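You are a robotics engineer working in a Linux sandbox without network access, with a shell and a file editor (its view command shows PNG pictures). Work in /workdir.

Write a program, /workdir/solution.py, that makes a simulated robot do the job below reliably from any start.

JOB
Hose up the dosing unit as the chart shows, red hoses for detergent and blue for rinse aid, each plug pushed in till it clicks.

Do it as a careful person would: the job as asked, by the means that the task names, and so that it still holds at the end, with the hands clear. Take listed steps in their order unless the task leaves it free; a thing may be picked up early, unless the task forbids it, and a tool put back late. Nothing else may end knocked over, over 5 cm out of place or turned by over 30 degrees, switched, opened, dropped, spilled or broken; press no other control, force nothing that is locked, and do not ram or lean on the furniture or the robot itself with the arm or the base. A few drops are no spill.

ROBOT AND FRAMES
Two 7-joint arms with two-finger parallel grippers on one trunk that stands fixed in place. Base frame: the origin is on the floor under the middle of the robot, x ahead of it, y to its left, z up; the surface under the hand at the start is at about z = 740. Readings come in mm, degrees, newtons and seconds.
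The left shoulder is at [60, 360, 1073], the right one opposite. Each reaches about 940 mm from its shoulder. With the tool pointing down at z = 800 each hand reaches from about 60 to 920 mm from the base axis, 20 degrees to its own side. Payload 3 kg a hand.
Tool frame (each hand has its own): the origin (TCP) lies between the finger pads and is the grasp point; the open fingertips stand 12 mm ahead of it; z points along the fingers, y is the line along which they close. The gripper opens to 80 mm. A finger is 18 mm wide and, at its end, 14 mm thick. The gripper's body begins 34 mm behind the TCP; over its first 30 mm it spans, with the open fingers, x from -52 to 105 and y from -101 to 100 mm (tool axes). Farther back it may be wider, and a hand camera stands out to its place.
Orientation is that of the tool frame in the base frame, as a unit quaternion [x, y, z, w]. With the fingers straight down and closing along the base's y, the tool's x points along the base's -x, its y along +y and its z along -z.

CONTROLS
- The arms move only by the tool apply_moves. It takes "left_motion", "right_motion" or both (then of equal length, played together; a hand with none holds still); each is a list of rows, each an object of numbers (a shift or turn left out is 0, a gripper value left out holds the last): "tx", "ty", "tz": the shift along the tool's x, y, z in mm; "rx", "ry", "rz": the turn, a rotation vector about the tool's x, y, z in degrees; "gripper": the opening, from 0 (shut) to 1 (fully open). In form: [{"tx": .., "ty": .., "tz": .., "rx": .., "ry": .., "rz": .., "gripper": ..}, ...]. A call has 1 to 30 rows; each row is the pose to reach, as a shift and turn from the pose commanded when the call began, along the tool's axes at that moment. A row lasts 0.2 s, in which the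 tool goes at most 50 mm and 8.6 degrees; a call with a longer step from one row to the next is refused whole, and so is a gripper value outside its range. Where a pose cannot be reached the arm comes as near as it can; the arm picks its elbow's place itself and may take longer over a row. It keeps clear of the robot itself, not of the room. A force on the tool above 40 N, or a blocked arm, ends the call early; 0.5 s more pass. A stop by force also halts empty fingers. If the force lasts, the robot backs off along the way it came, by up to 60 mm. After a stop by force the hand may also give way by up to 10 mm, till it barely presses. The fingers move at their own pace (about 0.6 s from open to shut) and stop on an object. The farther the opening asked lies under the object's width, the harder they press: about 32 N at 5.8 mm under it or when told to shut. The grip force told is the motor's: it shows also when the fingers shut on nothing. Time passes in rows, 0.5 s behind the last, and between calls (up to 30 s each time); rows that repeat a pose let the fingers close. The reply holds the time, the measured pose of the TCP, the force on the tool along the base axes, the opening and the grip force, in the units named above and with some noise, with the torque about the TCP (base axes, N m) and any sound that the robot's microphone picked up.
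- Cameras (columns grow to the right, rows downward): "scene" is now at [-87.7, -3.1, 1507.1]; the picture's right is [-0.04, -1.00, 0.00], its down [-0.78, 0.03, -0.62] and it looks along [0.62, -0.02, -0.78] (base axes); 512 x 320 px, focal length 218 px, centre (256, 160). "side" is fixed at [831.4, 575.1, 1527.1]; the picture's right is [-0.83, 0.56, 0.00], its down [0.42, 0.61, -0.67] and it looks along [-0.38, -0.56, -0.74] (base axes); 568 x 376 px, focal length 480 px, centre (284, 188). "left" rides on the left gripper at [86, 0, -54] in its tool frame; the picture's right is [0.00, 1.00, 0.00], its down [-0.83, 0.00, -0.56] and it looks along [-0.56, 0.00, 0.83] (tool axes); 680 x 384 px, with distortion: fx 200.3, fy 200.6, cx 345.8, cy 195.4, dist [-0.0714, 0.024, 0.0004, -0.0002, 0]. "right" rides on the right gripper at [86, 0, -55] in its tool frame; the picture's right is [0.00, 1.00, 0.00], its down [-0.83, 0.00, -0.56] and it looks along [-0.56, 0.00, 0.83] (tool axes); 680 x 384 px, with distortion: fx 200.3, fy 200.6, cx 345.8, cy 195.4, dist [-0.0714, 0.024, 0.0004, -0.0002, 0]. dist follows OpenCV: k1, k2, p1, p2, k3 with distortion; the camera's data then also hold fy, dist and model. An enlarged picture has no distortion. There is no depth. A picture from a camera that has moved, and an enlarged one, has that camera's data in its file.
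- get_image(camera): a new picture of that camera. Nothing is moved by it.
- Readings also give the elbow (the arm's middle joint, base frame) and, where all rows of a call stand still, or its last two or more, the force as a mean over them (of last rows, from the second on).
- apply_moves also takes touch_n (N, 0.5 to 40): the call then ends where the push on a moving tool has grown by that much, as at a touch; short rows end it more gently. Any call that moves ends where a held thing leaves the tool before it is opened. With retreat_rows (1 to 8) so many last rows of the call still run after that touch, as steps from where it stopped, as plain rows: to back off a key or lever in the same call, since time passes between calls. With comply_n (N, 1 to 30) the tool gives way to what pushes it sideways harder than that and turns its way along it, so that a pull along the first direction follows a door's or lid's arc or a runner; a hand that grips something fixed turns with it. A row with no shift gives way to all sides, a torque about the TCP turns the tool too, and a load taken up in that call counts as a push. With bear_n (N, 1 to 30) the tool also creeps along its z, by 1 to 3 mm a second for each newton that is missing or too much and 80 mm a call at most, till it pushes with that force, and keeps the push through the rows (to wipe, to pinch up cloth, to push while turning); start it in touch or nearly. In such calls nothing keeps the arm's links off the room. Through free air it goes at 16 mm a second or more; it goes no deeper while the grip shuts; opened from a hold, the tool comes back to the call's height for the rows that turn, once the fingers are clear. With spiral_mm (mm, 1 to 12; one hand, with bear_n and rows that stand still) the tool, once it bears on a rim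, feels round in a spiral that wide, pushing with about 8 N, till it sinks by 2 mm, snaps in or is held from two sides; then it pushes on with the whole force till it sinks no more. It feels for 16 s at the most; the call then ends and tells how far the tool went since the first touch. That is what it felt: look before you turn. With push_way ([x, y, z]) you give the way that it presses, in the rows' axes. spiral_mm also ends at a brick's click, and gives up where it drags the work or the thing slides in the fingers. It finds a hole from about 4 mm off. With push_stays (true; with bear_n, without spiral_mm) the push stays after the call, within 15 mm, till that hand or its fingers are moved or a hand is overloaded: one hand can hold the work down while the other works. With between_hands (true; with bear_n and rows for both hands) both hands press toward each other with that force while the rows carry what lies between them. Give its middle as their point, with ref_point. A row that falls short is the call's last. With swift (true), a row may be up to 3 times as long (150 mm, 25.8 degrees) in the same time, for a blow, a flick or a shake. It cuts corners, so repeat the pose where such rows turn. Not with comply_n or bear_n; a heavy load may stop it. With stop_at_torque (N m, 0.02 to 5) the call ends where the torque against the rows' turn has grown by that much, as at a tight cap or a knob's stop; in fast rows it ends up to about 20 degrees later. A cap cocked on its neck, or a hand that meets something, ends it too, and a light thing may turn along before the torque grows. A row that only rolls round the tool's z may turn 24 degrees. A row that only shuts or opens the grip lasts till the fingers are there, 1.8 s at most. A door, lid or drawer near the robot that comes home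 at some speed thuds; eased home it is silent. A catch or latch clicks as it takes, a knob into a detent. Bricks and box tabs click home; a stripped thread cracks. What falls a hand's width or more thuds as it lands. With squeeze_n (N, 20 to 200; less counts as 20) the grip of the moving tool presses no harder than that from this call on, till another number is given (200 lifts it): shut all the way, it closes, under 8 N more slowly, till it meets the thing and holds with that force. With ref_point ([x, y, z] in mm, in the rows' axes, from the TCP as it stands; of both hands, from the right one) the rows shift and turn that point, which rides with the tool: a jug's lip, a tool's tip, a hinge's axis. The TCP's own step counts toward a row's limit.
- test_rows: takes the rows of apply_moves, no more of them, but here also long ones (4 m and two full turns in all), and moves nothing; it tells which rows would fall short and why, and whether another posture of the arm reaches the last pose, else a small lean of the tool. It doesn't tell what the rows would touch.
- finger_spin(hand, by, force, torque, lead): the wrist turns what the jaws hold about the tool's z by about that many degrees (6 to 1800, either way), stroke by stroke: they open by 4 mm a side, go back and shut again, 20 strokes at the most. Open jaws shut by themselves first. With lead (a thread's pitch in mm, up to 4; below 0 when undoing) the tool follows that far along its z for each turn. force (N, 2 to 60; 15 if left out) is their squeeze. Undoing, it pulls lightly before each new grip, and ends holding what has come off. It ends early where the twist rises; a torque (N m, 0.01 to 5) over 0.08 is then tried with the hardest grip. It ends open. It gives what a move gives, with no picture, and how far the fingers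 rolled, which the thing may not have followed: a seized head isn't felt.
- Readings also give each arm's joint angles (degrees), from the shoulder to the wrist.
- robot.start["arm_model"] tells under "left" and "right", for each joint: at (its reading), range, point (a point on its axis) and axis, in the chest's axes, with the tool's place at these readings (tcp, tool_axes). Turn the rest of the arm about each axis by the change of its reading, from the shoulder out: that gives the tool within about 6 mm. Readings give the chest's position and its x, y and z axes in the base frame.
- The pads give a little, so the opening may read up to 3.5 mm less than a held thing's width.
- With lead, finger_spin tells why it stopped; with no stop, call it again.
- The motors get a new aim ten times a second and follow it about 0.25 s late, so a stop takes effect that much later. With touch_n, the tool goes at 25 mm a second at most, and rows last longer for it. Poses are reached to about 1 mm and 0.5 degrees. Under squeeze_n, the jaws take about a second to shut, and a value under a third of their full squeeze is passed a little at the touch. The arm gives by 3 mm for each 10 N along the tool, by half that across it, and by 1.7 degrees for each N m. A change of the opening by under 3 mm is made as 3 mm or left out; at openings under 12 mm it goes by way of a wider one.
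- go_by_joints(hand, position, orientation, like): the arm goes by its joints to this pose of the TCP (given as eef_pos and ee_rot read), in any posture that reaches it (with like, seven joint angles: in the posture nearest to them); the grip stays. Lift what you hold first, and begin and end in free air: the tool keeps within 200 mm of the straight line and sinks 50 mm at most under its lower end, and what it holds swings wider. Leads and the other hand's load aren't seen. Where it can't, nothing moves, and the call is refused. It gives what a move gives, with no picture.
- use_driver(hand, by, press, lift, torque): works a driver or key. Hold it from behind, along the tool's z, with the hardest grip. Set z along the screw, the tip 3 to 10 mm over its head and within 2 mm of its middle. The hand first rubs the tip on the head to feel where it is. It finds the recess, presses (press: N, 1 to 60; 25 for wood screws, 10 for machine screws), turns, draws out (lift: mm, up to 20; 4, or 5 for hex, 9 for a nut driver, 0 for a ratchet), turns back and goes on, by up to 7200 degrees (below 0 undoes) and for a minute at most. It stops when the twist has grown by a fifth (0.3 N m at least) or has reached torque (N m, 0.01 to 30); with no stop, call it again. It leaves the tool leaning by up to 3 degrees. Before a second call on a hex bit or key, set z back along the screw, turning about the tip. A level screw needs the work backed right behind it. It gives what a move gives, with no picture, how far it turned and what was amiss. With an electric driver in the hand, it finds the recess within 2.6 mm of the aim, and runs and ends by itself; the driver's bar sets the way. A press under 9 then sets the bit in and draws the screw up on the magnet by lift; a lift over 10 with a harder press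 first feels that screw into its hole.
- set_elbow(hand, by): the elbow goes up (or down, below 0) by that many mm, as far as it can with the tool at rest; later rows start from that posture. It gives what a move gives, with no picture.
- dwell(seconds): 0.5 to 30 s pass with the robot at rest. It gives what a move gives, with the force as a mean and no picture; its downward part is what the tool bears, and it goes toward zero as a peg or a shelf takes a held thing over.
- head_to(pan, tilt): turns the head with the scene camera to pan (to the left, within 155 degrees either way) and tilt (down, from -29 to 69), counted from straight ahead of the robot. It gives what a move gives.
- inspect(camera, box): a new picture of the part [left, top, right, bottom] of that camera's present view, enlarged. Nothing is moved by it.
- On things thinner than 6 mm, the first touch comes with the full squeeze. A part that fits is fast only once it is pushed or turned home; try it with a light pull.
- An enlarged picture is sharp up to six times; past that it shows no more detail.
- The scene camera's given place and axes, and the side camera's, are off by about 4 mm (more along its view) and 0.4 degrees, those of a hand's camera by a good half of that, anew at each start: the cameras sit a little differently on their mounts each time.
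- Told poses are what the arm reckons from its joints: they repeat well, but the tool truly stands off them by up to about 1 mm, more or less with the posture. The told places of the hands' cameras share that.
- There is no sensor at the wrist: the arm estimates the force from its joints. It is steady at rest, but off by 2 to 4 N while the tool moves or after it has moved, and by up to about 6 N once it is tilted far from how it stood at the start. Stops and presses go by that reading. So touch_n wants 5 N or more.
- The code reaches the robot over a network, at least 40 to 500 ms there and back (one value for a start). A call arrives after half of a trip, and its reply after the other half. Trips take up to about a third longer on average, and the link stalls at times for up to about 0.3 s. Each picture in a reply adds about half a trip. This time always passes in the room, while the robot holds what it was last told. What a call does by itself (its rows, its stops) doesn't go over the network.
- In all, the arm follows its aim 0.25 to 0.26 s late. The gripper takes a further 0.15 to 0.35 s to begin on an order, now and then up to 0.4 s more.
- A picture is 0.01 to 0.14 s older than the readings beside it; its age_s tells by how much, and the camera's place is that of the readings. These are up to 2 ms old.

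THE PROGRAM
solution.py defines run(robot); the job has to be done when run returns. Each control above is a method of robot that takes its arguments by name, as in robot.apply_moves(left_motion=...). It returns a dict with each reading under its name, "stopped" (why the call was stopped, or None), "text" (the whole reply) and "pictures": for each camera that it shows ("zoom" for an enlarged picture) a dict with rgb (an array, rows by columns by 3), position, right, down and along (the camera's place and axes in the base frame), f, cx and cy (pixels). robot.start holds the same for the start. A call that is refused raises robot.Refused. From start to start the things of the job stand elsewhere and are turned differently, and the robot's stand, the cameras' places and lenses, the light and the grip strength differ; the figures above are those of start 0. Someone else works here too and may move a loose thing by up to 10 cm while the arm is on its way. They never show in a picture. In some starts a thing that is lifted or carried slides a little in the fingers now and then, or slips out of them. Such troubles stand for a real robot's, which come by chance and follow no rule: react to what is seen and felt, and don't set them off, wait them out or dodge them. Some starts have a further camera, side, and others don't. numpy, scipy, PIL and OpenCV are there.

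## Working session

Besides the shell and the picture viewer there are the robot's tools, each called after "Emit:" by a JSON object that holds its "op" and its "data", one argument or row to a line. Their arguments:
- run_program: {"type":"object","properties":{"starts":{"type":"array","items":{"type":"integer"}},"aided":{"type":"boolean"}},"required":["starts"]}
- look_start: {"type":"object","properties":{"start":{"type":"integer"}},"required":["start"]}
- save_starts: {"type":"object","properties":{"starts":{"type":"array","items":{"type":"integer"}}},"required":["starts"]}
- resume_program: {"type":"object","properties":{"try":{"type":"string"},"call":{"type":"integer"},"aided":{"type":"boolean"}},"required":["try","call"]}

Start 0 reads:
time: 0.0
left_eef_pos: [498.4, 184.6, 1036.2]
left_ee_rot: [0.0, 1.0, 0.0, 0.0]
left_force: [0.0, 0.0, 0.0]
left_ft_torque: [0.0, 0.0, 0.0]
left_finger_gap: 80.1
left_gripper_force: 0.0
left_joint angles: [15.6, -10.5, 6.1, 135.9, 1.4, 54.6, 20.8]
left_elbow: [80.0, 345.0, 1399.0]
right_eef_pos: [533.7, -242.0, 1032.7]
right_ee_rot: [-0.001, 1.0, 0.0, 0.0]
right_force: [0.0, 0.0, 0.0]
right_ft_torque: [0.0, 0.0, 0.0]
right_finger_gap: 80.1
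right_gripper_force: 0.1
right_joint angles: [8.2, -7.6, 5.7, 133.3, 0.9, 54.3, 13.2]
right_elbow: [98.0, -346.1, 1397.1]
chest position: [0.2, 0.0, 1073.0]
chest axes: [[1.0, 0.0004, 0.0], [-0.0004, 1.0, 0.0], [0.0, 0.0, 1.0]]
head pan, tilt: [-2.3, 51.6]
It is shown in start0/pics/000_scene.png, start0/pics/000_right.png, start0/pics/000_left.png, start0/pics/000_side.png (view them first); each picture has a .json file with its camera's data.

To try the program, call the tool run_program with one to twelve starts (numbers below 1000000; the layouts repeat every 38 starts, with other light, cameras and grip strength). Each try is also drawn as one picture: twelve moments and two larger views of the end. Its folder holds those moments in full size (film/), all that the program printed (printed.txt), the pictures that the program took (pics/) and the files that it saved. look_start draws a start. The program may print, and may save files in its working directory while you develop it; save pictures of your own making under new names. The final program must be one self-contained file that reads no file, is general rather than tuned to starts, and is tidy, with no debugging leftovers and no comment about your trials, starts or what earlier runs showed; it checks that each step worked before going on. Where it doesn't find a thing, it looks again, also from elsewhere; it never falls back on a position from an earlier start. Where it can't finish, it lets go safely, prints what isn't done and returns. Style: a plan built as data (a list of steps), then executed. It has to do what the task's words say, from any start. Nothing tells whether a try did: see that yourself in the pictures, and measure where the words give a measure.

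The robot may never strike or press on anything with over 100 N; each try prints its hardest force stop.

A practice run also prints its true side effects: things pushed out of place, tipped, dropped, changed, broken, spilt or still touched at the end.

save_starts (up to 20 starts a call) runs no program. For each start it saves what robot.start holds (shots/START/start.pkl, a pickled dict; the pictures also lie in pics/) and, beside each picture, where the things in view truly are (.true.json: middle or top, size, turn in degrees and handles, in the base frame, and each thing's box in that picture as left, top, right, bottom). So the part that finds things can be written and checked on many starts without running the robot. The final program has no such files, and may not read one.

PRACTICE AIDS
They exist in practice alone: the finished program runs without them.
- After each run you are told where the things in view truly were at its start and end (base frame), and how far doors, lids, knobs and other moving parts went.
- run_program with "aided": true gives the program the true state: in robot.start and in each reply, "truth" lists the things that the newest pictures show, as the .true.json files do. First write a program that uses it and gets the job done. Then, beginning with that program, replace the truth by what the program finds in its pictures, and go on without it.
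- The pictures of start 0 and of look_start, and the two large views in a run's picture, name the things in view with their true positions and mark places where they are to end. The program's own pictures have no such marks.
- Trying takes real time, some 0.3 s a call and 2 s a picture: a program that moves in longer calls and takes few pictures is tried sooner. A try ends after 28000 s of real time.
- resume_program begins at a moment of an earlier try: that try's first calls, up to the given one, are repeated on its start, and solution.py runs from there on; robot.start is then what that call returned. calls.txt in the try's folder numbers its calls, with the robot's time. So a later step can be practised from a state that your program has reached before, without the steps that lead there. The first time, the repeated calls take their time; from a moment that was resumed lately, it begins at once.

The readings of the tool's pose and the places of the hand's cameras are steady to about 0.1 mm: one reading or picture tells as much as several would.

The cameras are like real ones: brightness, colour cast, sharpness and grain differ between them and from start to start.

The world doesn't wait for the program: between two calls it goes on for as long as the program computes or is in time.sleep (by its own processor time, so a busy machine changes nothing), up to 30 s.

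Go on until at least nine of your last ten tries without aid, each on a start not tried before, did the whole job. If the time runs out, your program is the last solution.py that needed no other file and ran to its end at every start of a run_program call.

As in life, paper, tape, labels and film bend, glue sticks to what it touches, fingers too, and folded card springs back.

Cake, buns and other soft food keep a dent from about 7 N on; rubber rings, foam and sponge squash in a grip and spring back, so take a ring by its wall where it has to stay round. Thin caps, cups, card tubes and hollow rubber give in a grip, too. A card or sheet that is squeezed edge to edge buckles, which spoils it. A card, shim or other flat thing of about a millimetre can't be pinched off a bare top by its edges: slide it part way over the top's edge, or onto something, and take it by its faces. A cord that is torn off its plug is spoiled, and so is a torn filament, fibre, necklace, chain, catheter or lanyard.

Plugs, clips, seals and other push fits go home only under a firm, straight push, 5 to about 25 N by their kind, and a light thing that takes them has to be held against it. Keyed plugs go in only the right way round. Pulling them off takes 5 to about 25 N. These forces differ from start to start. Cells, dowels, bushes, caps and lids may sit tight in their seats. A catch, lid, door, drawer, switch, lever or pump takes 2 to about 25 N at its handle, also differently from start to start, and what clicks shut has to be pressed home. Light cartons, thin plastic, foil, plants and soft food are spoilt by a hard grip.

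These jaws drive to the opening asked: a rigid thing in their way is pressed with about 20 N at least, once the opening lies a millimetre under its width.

```bash
cd /workdir; ls -laR . | head -60; cat start0/pics/*.json | head -200
```

```text
.:
total 16
drwxr-xr-x  4 agent agent 4096 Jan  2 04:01 .
drwxr-xr-x 22 root  root  4096 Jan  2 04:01 ..
drwxr-xr-x  2 agent agent 4096 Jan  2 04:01 pics
drwxr-xr-x  3 agent agent 4096 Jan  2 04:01 start0

./pics:
total 8
drwxr-xr-x 2 agent agent 4096 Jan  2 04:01 .
drwxr-xr-x 4 agent agent 4096 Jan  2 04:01 ..

./start0:
total 12
drwxr-xr-x 3 agent agent 4096 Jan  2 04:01 .
drwxr-xr-x 4 agent agent 4096 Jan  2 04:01 ..
drwxr-xr-x 2 agent agent 4096 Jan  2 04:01 pics

./start0/pics:
total 1480
drwxr-xr-x 2 agent agent   4096 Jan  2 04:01 .
drwxr-xr-x 3 agent agent   4096 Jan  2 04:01 ..
-rw-r--r-- 1 agent agent    271 Jan  1  1970 000_left.json
-rw-r--r-- 1 agent agent 415568 Jan  1  1970 000_left.png
-rw-r--r-- 1 agent agent    274 Jan  1  1970 000_right.json
-rw-r--r-- 1 agent agent 387938 Jan  1  1970 000_right.png
-rw-r--r-- 1 agent agent    196 Jan  1  1970 000_scene.json
-rw-r--r-- 1 agent agent 278115 Jan  1  1970 000_scene.png
-rw-r--r-- 1 agent agent    196 Jan  1  1970 000_side.json
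-rw-r--r-- 1 agent agent 405271 Jan  1  1970 000_side.png
{"position": [413.0, 183.3, 1090.7], "right": [0.0024, 1.0, 0.0001], "down": [0.8267, -0.002, 0.5627], "along": [0.5627, -0.0011, -0.8267], "f": 200.3, "cx": 345.8, "cy": 195.4, "fy": 200.6, "dist": [-0.0714, 0.024, 0.0004, -0.0002, 0], "model": "radial", "age_s": 0.106}{"position": [446.4, -241.6, 1088.0], "right": [0.0009, 1.0, -0.0003], "down": [0.8269, -0.0006, 0.5624], "along": [0.5624, -0.0008, -0.8269], "f": 200.3, "cx": 345.8, "cy": 195.4, "fy": 200.6, "dist": [-0.0714, 0.024, 0.0004, -0.0002, 0], "model": "radial", "age_s": 0.114}{"position": [-87.7, -3.1, 1507.1], "right": [-0.0401, -0.9992, 0.0], "down": [-0.7827, 0.0314, -0.6216], "along": [0.6211, -0.0249, -0.7834], "f": 218.5, "cx": 256.0, "cy": 160.0, "age_s": 0.098}{"position": [831.4, 575.1, 1527.1], "right": [-0.8264, 0.5631, 0.0], "down": [0.4171, 0.6121, -0.6719], "along": [-0.3783, -0.5552, -0.7407], "f": 479.8, "cx": 284.0, "cy": 188.0, "age_s": 0.118}
```

View /workdir/start0/pics/000_scene.png

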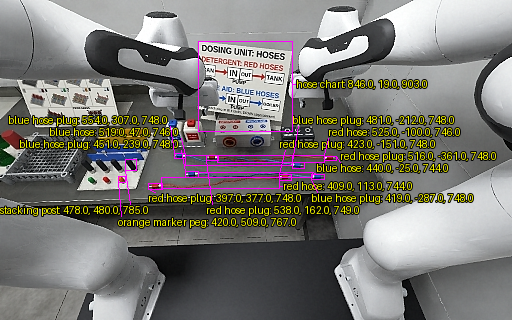

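View /workdir/start0/pics/000_right.png

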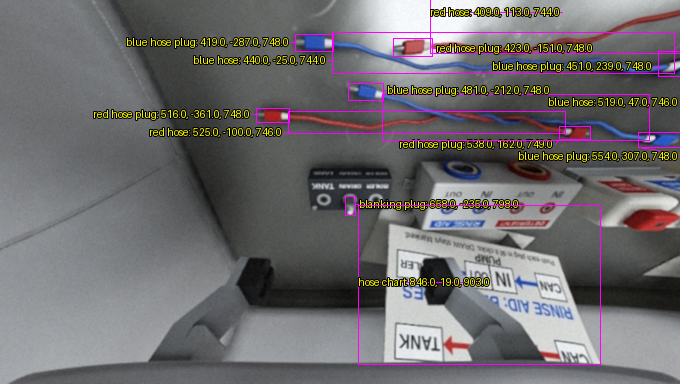

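View /workdir/start0/pics/000_left.png

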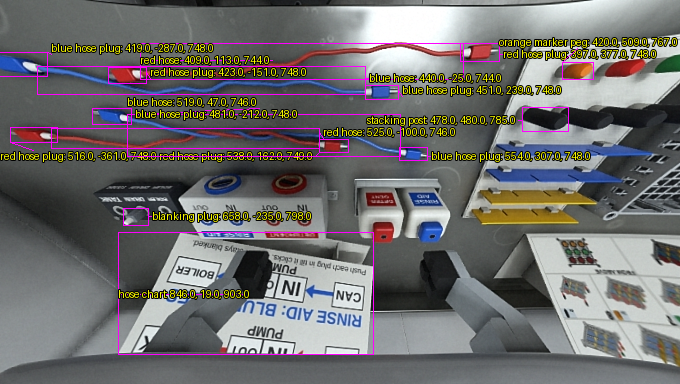

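View /workdir/start0/pics/000_side.png

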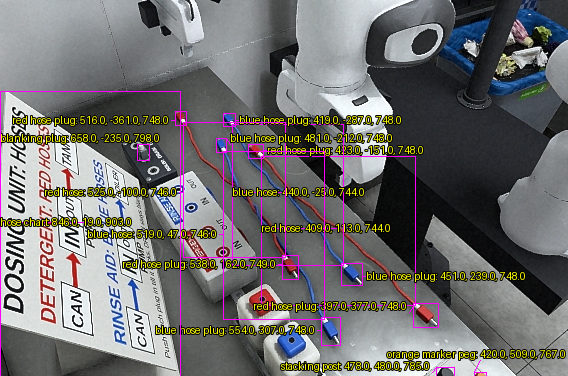

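Emit:
{"op": "save_starts", "data": {
  "starts": [0,1,2,3,4,5,6,7,8,9,10,11,12,13,14,15,16,17,18,19]
}}

```text
shots/0: start.pkl, pics/000_scene.true.json, pics/000_right.true.json, pics/000_left.true.json, pics/000_side.true.json
shots/1: start.pkl, pics/000_scene.true.json, pics/000_right.true.json, pics/000_left.true.json, pics/000_side.true.json
shots/2: start.pkl, pics/000_scene.true.json, pics/000_right.true.json, pics/000_left.true.json, pics/000_side.true.json
shots/3: start.pkl, pics/000_scene.true.json, pics/000_right.true.json, pics/000_left.true.json, pics/000_side.true.json
shots/4: start.pkl, pics/000_scene.true.json, pics/000_right.true.json, pics/000_left.true.json, pics/000_side.true.json
shots/5: start.pkl, pics/000_scene.true.json, pics/000_right.true.json, pics/000_left.true.json, pics/000_side.true.json
shots/6: start.pkl, pics/000_scene.true.json, pics/000_right.true.json, pics/000_left.true.json, pics/000_side.true.json
shots/7: start.pkl, pics/000_scene.true.json, pics/000_right.true.json, pics/000_left.true.json, pics/000_side.true.json
shots/8: start.pkl, pics/000_scene.true.json, pics/000_right.true.json, pics/000_left.true.json, pics/000_side.true.json
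shots/9: start.pkl, pics/000_scene.true.json, pics/000_right.true.json, pics/000_left.true.json, pics/000_side.true.json
shots/10: start.pkl, pics/000_scene.true.json, pics/000_right.true.json, pics/000_left.true.json, pics/000_side.true.json
shots/11: start.pkl, pics/000_scene.true.json, pics/000_right.true.json, pics/000_left.true.json, pics/000_side.true.json
shots/12: start.pkl, pics/000_scene.true.json, pics/000_right.true.json, pics/000_left.true.json, pics/000_side.true.json
shots/13: start.pkl, pics/000_scene.true.json, pics/000_right.true.json, pics/000_left.true.json, pics/000_side.true.json
shots/14: start.pkl, pics/000_scene.true.json, pics/000_right.true.json, pics/000_left.true.json, pics/000_side.true.json
shots/15: start.pkl, pics/000_scene.true.json, pics/000_right.true.json, pics/000_left.true.json, pics/000_side.true.json
shots/16: start.pkl, pics/000_scene.true.json, pics/000_right.true.json, pics/000_left.true.json, pics/000_side.true.json
shots/17: start.pkl, pics/000_scene.true.json, pics/000_right.true.json, pics/000_left.true.json, pics/000_side.true.json
shots/18: start.pkl, pics/000_scene.true.json, pics/000_right.true.json, pics/000_left.true.json, pics/000_side.true.json
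shots/19: start.pkl, pics/000_scene.true.json, pics/000_right.true.json, pics/000_left.true.json, pics/000_side.true.json
```

```bash
cd /workdir; ls -R shots | head -40; cat shots/0/pics/*scene*.true.json; nproc; free -g; python3 -c "import cv2,scipy,numpy,sys;print(cv2.__version__,scipy.__version__,numpy.__version__,sys.version)"; pip list 2>/dev/null
```

```text
shots:
0
1
10
11
12
13
14
15
16
17
18
19
2
3
4
5
6
7
8
9

shots/0:
pics
start.pkl

shots/0/pics:
000_left.json
000_left.png
000_left.true.json
000_right.json
000_right.png
000_right.true.json
000_scene.json
000_scene.png
000_scene.true.json
000_side.json
000_side.png
000_side.true.json

{"time_s": 0.0, "things": [{"name": "red hose", "centre": [409.0, 113.0, 744.0], "corners": [[399.0, 353.0, 748.0], [421.0, -127.0, 748.0], [421.0, -127.0, 748.0], [399.0, 353.0, 748.0]], "top_z": 749.0, "box": [161, 177, 279, 188]}, {"name": "red hose plug", "centre": [397.0, 377.0, 748.0], "size": [17.0, 17.0, 51.0], "yaw": -74.0, "tilt": 90, "foot_top_z": [740.0, 757.0], "box": [148, 183, 162, 189]}, {"name": "red hose plug", "centre": [423.0, -151.0, 748.0], "size": [17.0, 17.0, 51.0], "yaw": -95.0, "tilt": 90, "foot_top_z": [740.0, 757.0], "box": [279, 174, 291, 180]}, {"name": "blue hose", "centre": [440.0, -25.0, 744.0], "corners": [[420.0, -264.0, 748.0], [420.0, -264.0, 748.0], [452.0, 216.0, 748.0], [452.0, 216.0, 748.0]], "top_z": 749.0, "box": [198, 172, 312, 177]}, {"name": "blue hose plug", "centre": [451.0, 239.0, 748.0], "size": [17.0, 17.0, 51.0], "yaw": 14.0, "tilt": 90, "foot_top_z": [740.0, 757.0], "box": [185, 171, 198, 177]}, {"name": "blue hose plug", "centre": [419.0, -287.0, 748.0], "size": [17.0, 17.0, 51.0], "yaw": 49.0, "tilt": 90, "foot_top_z": [740.0, 757.0], "box": [311, 174, 324, 179]}, {"name":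 "red hose", "centre": [525.0, -100.0, 746.0], "corners": [[536.0, 138.0, 750.0], [518.0, -338.0, 748.0], [518.0, -338.0, 748.0], [536.0, 138.0, 750.0]], "top_z": 752.0, "box": [217, 155, 324, 162]}, {"name": "red hose plug", "centre": [538.0, 162.0, 749.0], "size": [17.0, 17.0, 51.0], "yaw": 83.0, "tilt": 87, "foot_top_z": [739.0, 759.0], "box": [206, 155, 218, 160]}, {"name": "red hose plug", "centre": [516.0, -361.0, 748.0], "size": [17.0, 17.0, 51.0], "yaw": -9.0, "tilt": 90, "foot_top_z": [740.0, 757.0], "box": [324, 156, 336, 160]}, {"name": "blue hose", "centre": [519.0, 47.0, 746.0], "corners": [[486.0, -189.0, 749.0], [486.0, -189.0, 749.0], [551.0, 284.0, 749.0], [551.0, 284.0, 749.0]], "top_z": 752.0, "box": [185, 155, 292, 165]}, {"name": "blue hose plug", "centre": [554.0, 307.0, 748.0], "size": [17.0, 17.0, 51.0], "yaw": 157.0, "tilt": 90, "foot_top_z": [740.0, 757.0], "box": [174, 153, 185, 158]}, {"name": "blue hose plug", "centre": [481.0, -212.0, 748.0], "size": [17.0, 17.0, 51.0], "yaw": 30.0, "tilt": 90, "foot_top_z": [740.0, 757.0], "box": [292, 162, 304, 168]}, {"name": "blanking plug", "centre": [658.0, -235.0, 798.0], "size": [17.0, 17.0, 51.0], "yaw": 90.0, "tilt": 0, "foot_top_z": [772.0, 823.0]}, {"name": "stacking post", "centre": [478.0, 480.0, 785.0], "size": [22.0, 22.0, 70.0], "yaw": 90.0, "tilt": 0, "foot_top_z": [750.0, 820.0], "box": [125, 159, 136, 170]}, {"name": "hose chart", "centre": [846.0, 19.0, 903.0], "size": [420.0, 193.0, 325.0], "yaw": -105.0, "tilt": 0, "foot_top_z": [740.0, 1065.0], "box": [198, 41, 292, 131]}, {"name": "orange marker peg", "centre": [420.0, 509.0, 767.0], "size": [18.0, 18.0, 34.0], "yaw": 90.0, "tilt": 0, "foot_top_z": [750.0, 784.0], "box": [118, 176, 125, 182]}]}2
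               total        used        free      shared  buff/cache   available
Mem:               3           0           3           0           0           3
Swap:              0           0           0
4.12.0 1.16.1 2.3.5 3.13.15 (main, Aug  5 2026, 12:25:43) [GCC 15.3.0]
```

Emit:
{"op": "save_starts", "data": {
  "starts": [20,21,22,23,24,25,26,27,28,29,30,31,32,33,34,35,36,37]
}}

```text
shots/20: start.pkl, pics/000_scene.true.json, pics/000_right.true.json, pics/000_left.true.json, pics/000_side.true.json
shots/21: start.pkl, pics/000_scene.true.json, pics/000_right.true.json, pics/000_left.true.json, pics/000_side.true.json
shots/22: start.pkl, pics/000_scene.true.json, pics/000_right.true.json, pics/000_left.true.json, pics/000_side.true.json
shots/23: start.pkl, pics/000_scene.true.json, pics/000_right.true.json, pics/000_left.true.json, pics/000_side.true.json
shots/24: start.pkl, pics/000_scene.true.json, pics/000_right.true.json, pics/000_left.true.json, pics/000_side.true.json
shots/25: start.pkl, pics/000_scene.true.json, pics/000_right.true.json, pics/000_left.true.json, pics/000_side.true.json
shots/26: start.pkl, pics/000_scene.true.json, pics/000_right.true.json, pics/000_left.true.json, pics/000_side.true.json
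shots/27: start.pkl, pics/000_scene.true.json, pics/000_right.true.json, pics/000_left.true.json, pics/000_side.true.json
shots/28: start.pkl, pics/000_scene.true.json, pics/000_right.true.json, pics/000_left.true.json, pics/000_side.true.json
shots/29: start.pkl, pics/000_scene.true.json, pics/000_right.true.json, pics/000_left.true.json, pics/000_side.true.json
shots/30: start.pkl, pics/000_scene.true.json, pics/000_right.true.json, pics/000_left.true.json, pics/000_side.true.json
shots/31: start.pkl, pics/000_scene.true.json, pics/000_right.true.json, pics/000_left.true.json, pics/000_side.true.json
shots/32: start.pkl, pics/000_scene.true.json, pics/000_right.true.json, pics/000_left.true.json, pics/000_side.true.json
shots/33: start.pkl, pics/000_scene.true.json, pics/000_right.true.json, pics/000_left.true.json, pics/000_side.true.json
shots/34: start.pkl, pics/000_scene.true.json, pics/000_right.true.json, pics/000_left.true.json, pics/000_side.true.json
shots/35: start.pkl, pics/000_scene.true.json, pics/000_right.true.json, pics/000_left.true.json, pics/000_side.true.json
shots/36: start.pkl, pics/000_scene.true.json, pics/000_right.true.json, pics/000_left.true.json, pics/000_side.true.json
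shots/37: start.pkl, pics/000_scene.true.json, pics/000_right.true.json, pics/000_left.true.json, pics/000_side.true.json
```

```bash
cd /workdir; mkdir -p dev; cat > dev/mont.py <<'E'
import pickle,sys,numpy as np,cv2
def load(s): return pickle.load(open(f'/workdir/shots/{s}/start.pkl','rb'))
if __name__=='__main__':
    d=load(0)
    for k,v in d.items():
        if k!='pictures': print(k, v)
    print({k:{a:(b if a!='rgb' else b.shape) for a,b in v.items()} for k,v in d['pictures'].items()})
E
python3 dev/mont.py
```

```text
stopped None
text time: 0.0
left_eef_pos: [498.4, 184.6, 1036.2]
left_ee_rot: [0.0, 1.0, 0.0, 0.0]
left_force: [0.0, 0.0, 0.0]
left_ft_torque: [0.0, 0.0, 0.0]
left_finger_gap: 80.1
left_gripper_force: 0.0
left_joint angles: [15.6, -10.5, 6.1, 135.9, 1.4, 54.6, 20.8]
left_elbow: [80.0, 345.0, 1399.0]
right_eef_pos: [533.7, -242.0, 1032.7]
right_ee_rot: [-0.001, 1.0, 0.0, 0.0]
right_force: [0.0, 0.0, 0.0]
right_ft_torque: [0.0, 0.0, 0.0]
right_finger_gap: 80.1
right_gripper_force: 0.1
right_joint angles: [8.2, -7.6, 5.7, 133.3, 0.9, 54.3, 13.2]
right_elbow: [98.0, -346.1, 1397.1]
chest position: [0.2, 0.0, 1073.0]
chest axes: [[1.0, 0.0004, 0.0], [-0.0004, 1.0, 0.0], [0.0, 0.0, 1.0]]
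head pan, tilt: [-2.3, 51.6]
time 0.0
left_eef_pos [498.4, 184.6, 1036.2]
left_ee_rot [0.0, 1.0, 0.0, 0.0]
left_force [0.0, 0.0, 0.0]
left_ft_torque [0.0, 0.0, 0.0]
left_finger_gap 80.1
left_gripper_force 0.0
left_joint angles [15.6, -10.5, 6.1, 135.9, 1.4, 54.6, 20.8]
left_elbow [80.0, 345.0, 1399.0]
right_eef_pos [533.7, -242.0, 1032.7]
right_ee_rot [-0.001, 1.0, 0.0, 0.0]
right_force [0.0, 0.0, 0.0]
right_ft_torque [0.0, 0.0, 0.0]
right_finger_gap 80.1
right_gripper_force 0.1
right_joint angles [8.2, -7.6, 5.7, 133.3, 0.9, 54.3, 13.2]
right_elbow [98.0, -346.1, 1397.1]
chest position [0.2, 0.0, 1073.0]
chest axes [[1.0, 0.0004, 0.0], [-0.0004, 1.0, 0.0], [0.0, 0.0, 1.0]]
head pan, tilt [-2.3, 51.6]
arm_model {'left': {'at': [15.59, -10.54, 6.08, 135.92, 1.36, 54.59, 20.75], 'range': [[-164.0, 164.0], [-99.0, 99.0], [-164.0, 164.0], [6.0, 174.0], [-164.0, 164.0], [-33.0, 179.0], [-209.0, 119.0]], 'point': [[60.0, 360.0, 0.0], [60.0, 360.0, 0.0], [4.3, 375.5, 310.7], [79.7, 345.4, 325.7], [416.2, 215.7, 170.3], [416.2, 215.7, 170.3], [498.5, 184.5, 63.3]], 'axis': [[0.0, 0.0, -1.0], [0.2687, 0.9632, 0.0], [0.1762, -0.0492, -0.9831], [0.3675, 0.9298, 0.0194], [-0.7619, 0.289, 0.5797], [0.3547, 0.935, 0.0], [0.0003, -0.0001, 1.0]], 'slides': [False, False, False, False, False, False, False], 'tcp': [498.4, 184.5, -36.7], 'tool_axes': [[-1.0, 0.0005, 0.0003], [0.0005, 1.0, 0.0001], [-0.0003, 0.0001, -1.0]]}, 'right': {'at': [8.18, -7.56, 5.66, 133.29, 0.91, 54.29, 13.2], 'range': [[-164.0, 164.0], [-99.0, 99.0], [-164.0, 164.0], [6.0, 174.0], [-164.0, 164.0], [-33.0, 179.0], [-209.0, 119.0]], 'point': [[60.0, -360.0, 0.0], [60.0, -360.0, 0.0], [18.8, -365.9, 313.3], [98.2, -346.3, 324.1], [448.1, -262.5, 166.6], [448.1, -262.5, 166.6], [533.7, -242.3, 59.5]], 'axis': [[0.0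, 0.0, 1.0], [-0.1423, 0.9898, 0.0], [-0.1303, -0.0187, 0.9913], [-0.2384, 0.9711, -0.013], [0.7898, 0.1861, -0.5844], [-0.2294, 0.9733, -0.0001], [-0.0008, -0.0003, -1.0]], 'slides': [False, False, False, False, False, False, False], 'tcp': [533.6, -242.3, -40.5], 'tool_axes': [[-1.0, -0.0011, 0.0008], [-0.0011, 1.0, -0.0003], [-0.0008, -0.0003, -1.0]]}}
{'scene': {'position': array([ -87.7,   -3.1, 1507.1]), 'right': array([-0.0401, -0.9992,  0.    ]), 'down': array([-0.7827,  0.0314, -0.6216]), 'along': array([ 0.6211, -0.0249, -0.7834]), 'f': 218.5, 'cx': 256.0, 'cy': 160.0, 'age_s': 0.098, 'rgb': (320, 512, 3)}, 'right': {'position': array([ 446.4, -241.6, 1088. ]), 'right': array([ 9.e-04,  1.e+00, -3.e-04]), 'down': array([ 8.269e-01, -6.000e-04,  5.624e-01]), 'along': array([ 5.624e-01, -8.000e-04, -8.269e-01]), 'f': 200.3, 'cx': 345.8, 'cy': 195.4, 'fy': 200.6, 'dist': array([-0.0714,  0.024 ,  0.0004, -0.0002,  0.    ]), 'model': 'radial', 'age_s': 0.114, 'rgb': (384, 680, 3)}, 'left': {'position': array([ 413. ,  183.3, 1090.7]), 'right': array([2.4e-03, 1.0e+00, 1.0e-04]), 'down': array([ 0.8267, -0.002 ,  0.5627]), 'along': array([ 0.5627, -0.0011, -0.8267]), 'f': 200.3, 'cx': 345.8, 'cy': 195.4, 'fy': 200.6, 'dist': array([-0.0714,  0.024 ,  0.0004, -0.0002,  0.    ]), 'model': 'radial', 'age_s': 0.106, 'rgb': (384, 680, 3)}, 'side': {'position': array([ 831.4,  575.1, 1527.1]), 'right': array([-0.8264,  0.5631,  0.    ]), 'down': array([ 0.4171,  0.6121, -0.6719]), 'along': array([-0.3783, -0.5552, -0.7407]), 'f': 479.8, 'cx': 284.0, 'cy': 188.0, 'age_s': 0.118, 'rgb': (376, 568, 3)}}
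```

```bash
cd /workdir; mkdir -p view; cat > dev/m2.py <<'E'
import sys; sys.path.insert(0,'/workdir/dev')
from mont import *
def mont(starts,cam,name,cols=3,scale=1,crop=None,rot=False):
    ims=[]
    for s in starts:
        p=load(s)['pictures']
        if cam not in p: continue
        im=p[cam]['rgb'][:,:,::-1].copy()
        if crop: im=im[crop[1]:crop[3],crop[0]:crop[2]]
        if rot: im=im[::-1,::-1].copy()
        im=cv2.resize(im,None,fx=scale,fy=scale,interpolation=cv2.INTER_CUBIC)
        cv2.putText(im,str(s),(5,20),0,0.7,(0,255,255),2)
        ims.append(im)
    while len(ims)%cols: ims.append(np.zeros_like(ims[0]))
    cv2.imwrite(name,np.vstack([np.hstack(ims[i:i+cols]) for i in range(0,len(ims),cols)]))
mont(range(0,12),'scene','view/sc0.png',cols=3,scale=1.6,crop=(60,10,452,230))
mont(range(12,24),'scene','view/sc1.png',cols=3,scale=1.6,crop=(60,10,452,230))
mont(range(24,38),'scene','view/sc2.png',cols=3,scale=1.6,crop=(60,10,452,230))
mont(range(0,6),'left','view/l0.png',cols=2,scale=1.4,rot=True)
mont(range(0,6),'right','view/r0.png',cols=2,scale=1.4,rot=True)
E
python3 dev/m2.py
```

```text
(no output)
```

View /workdir/view/sc0.png

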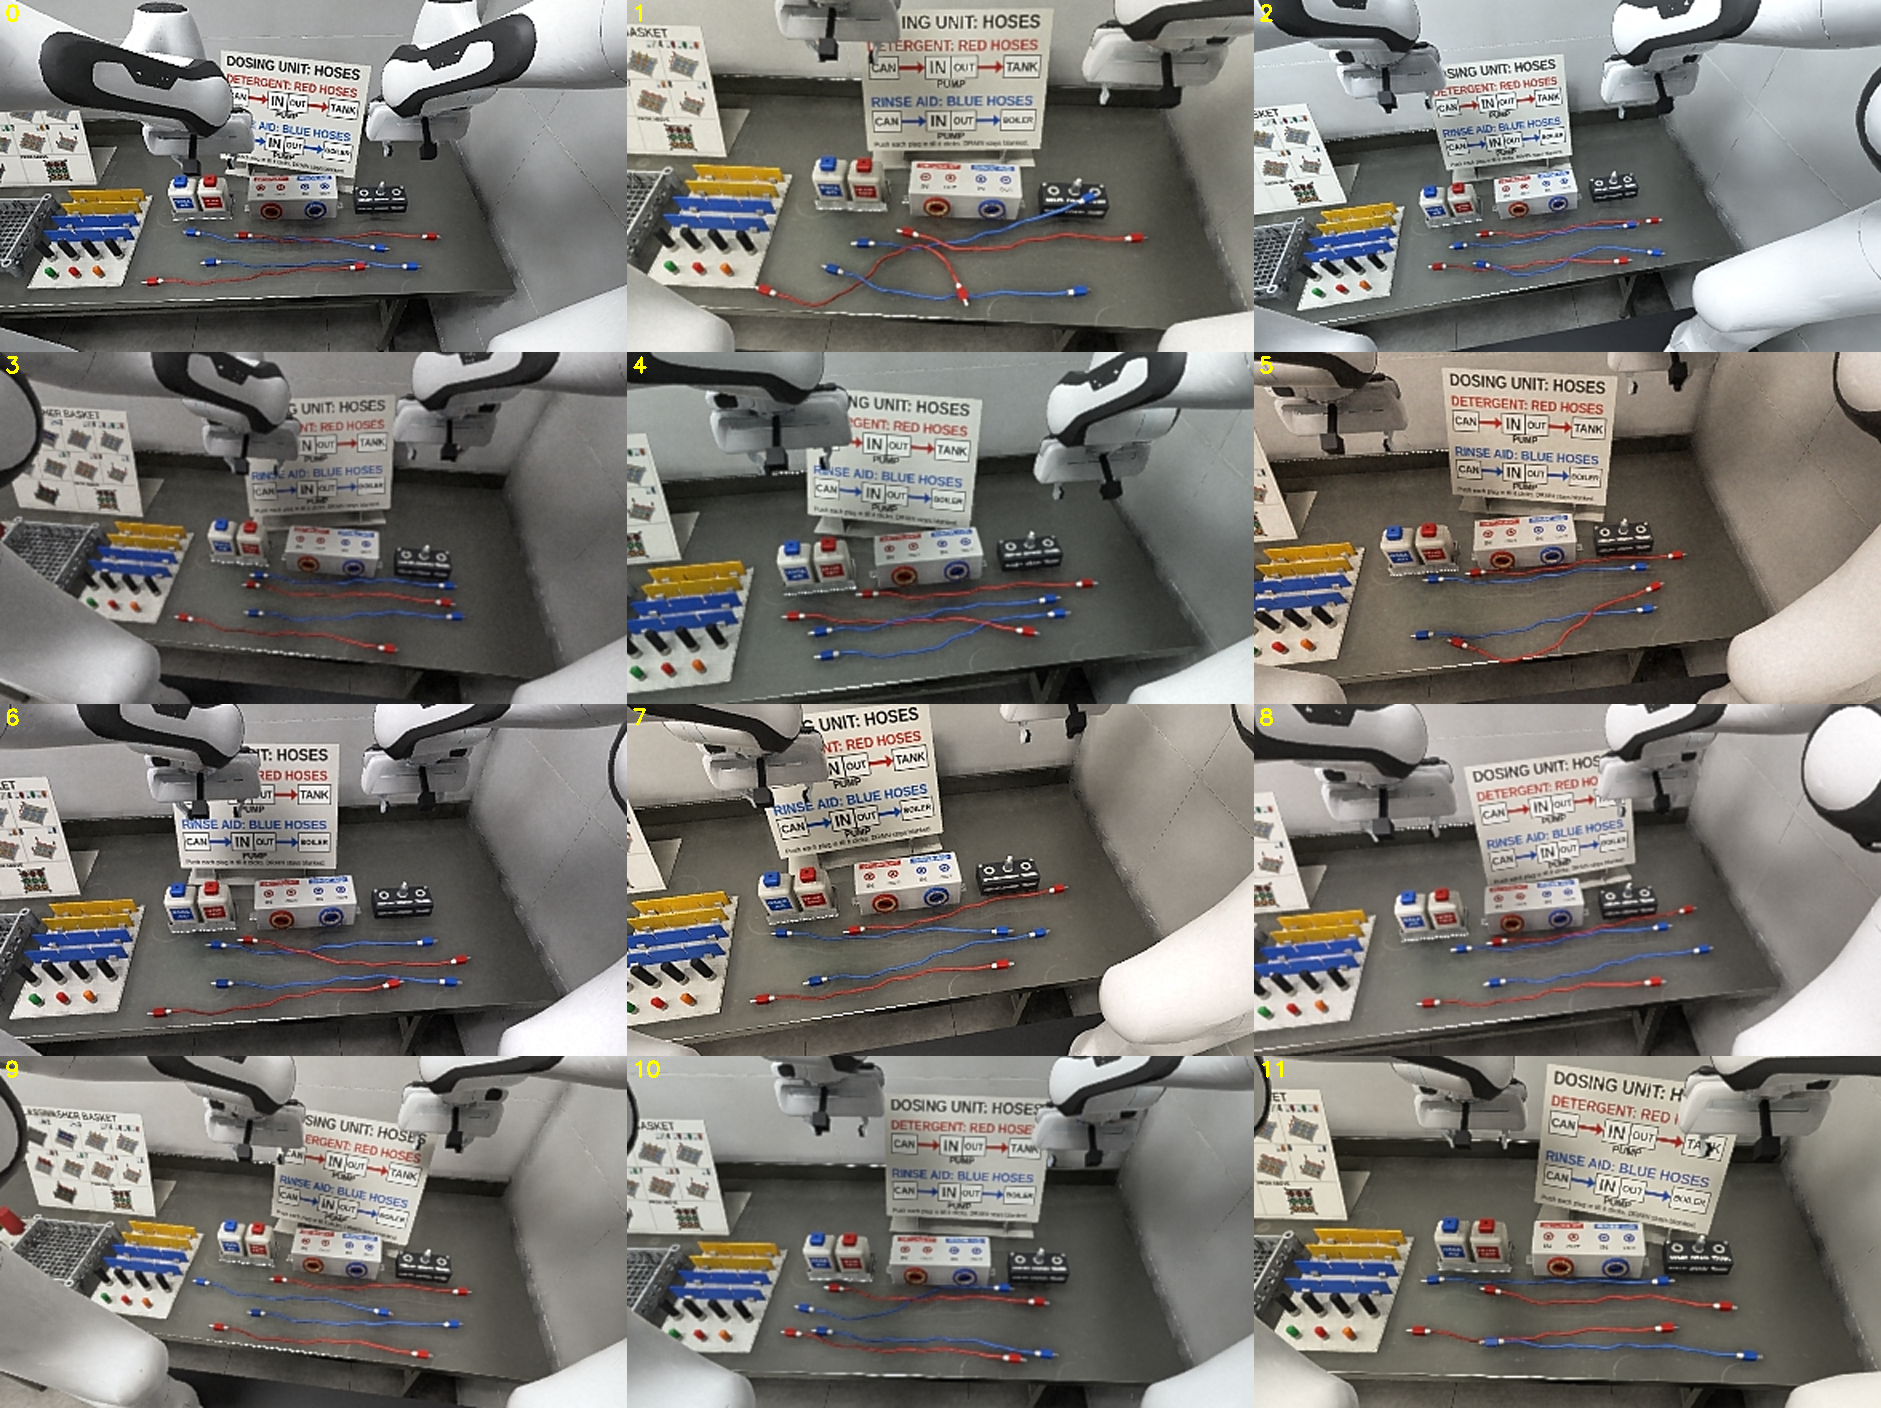

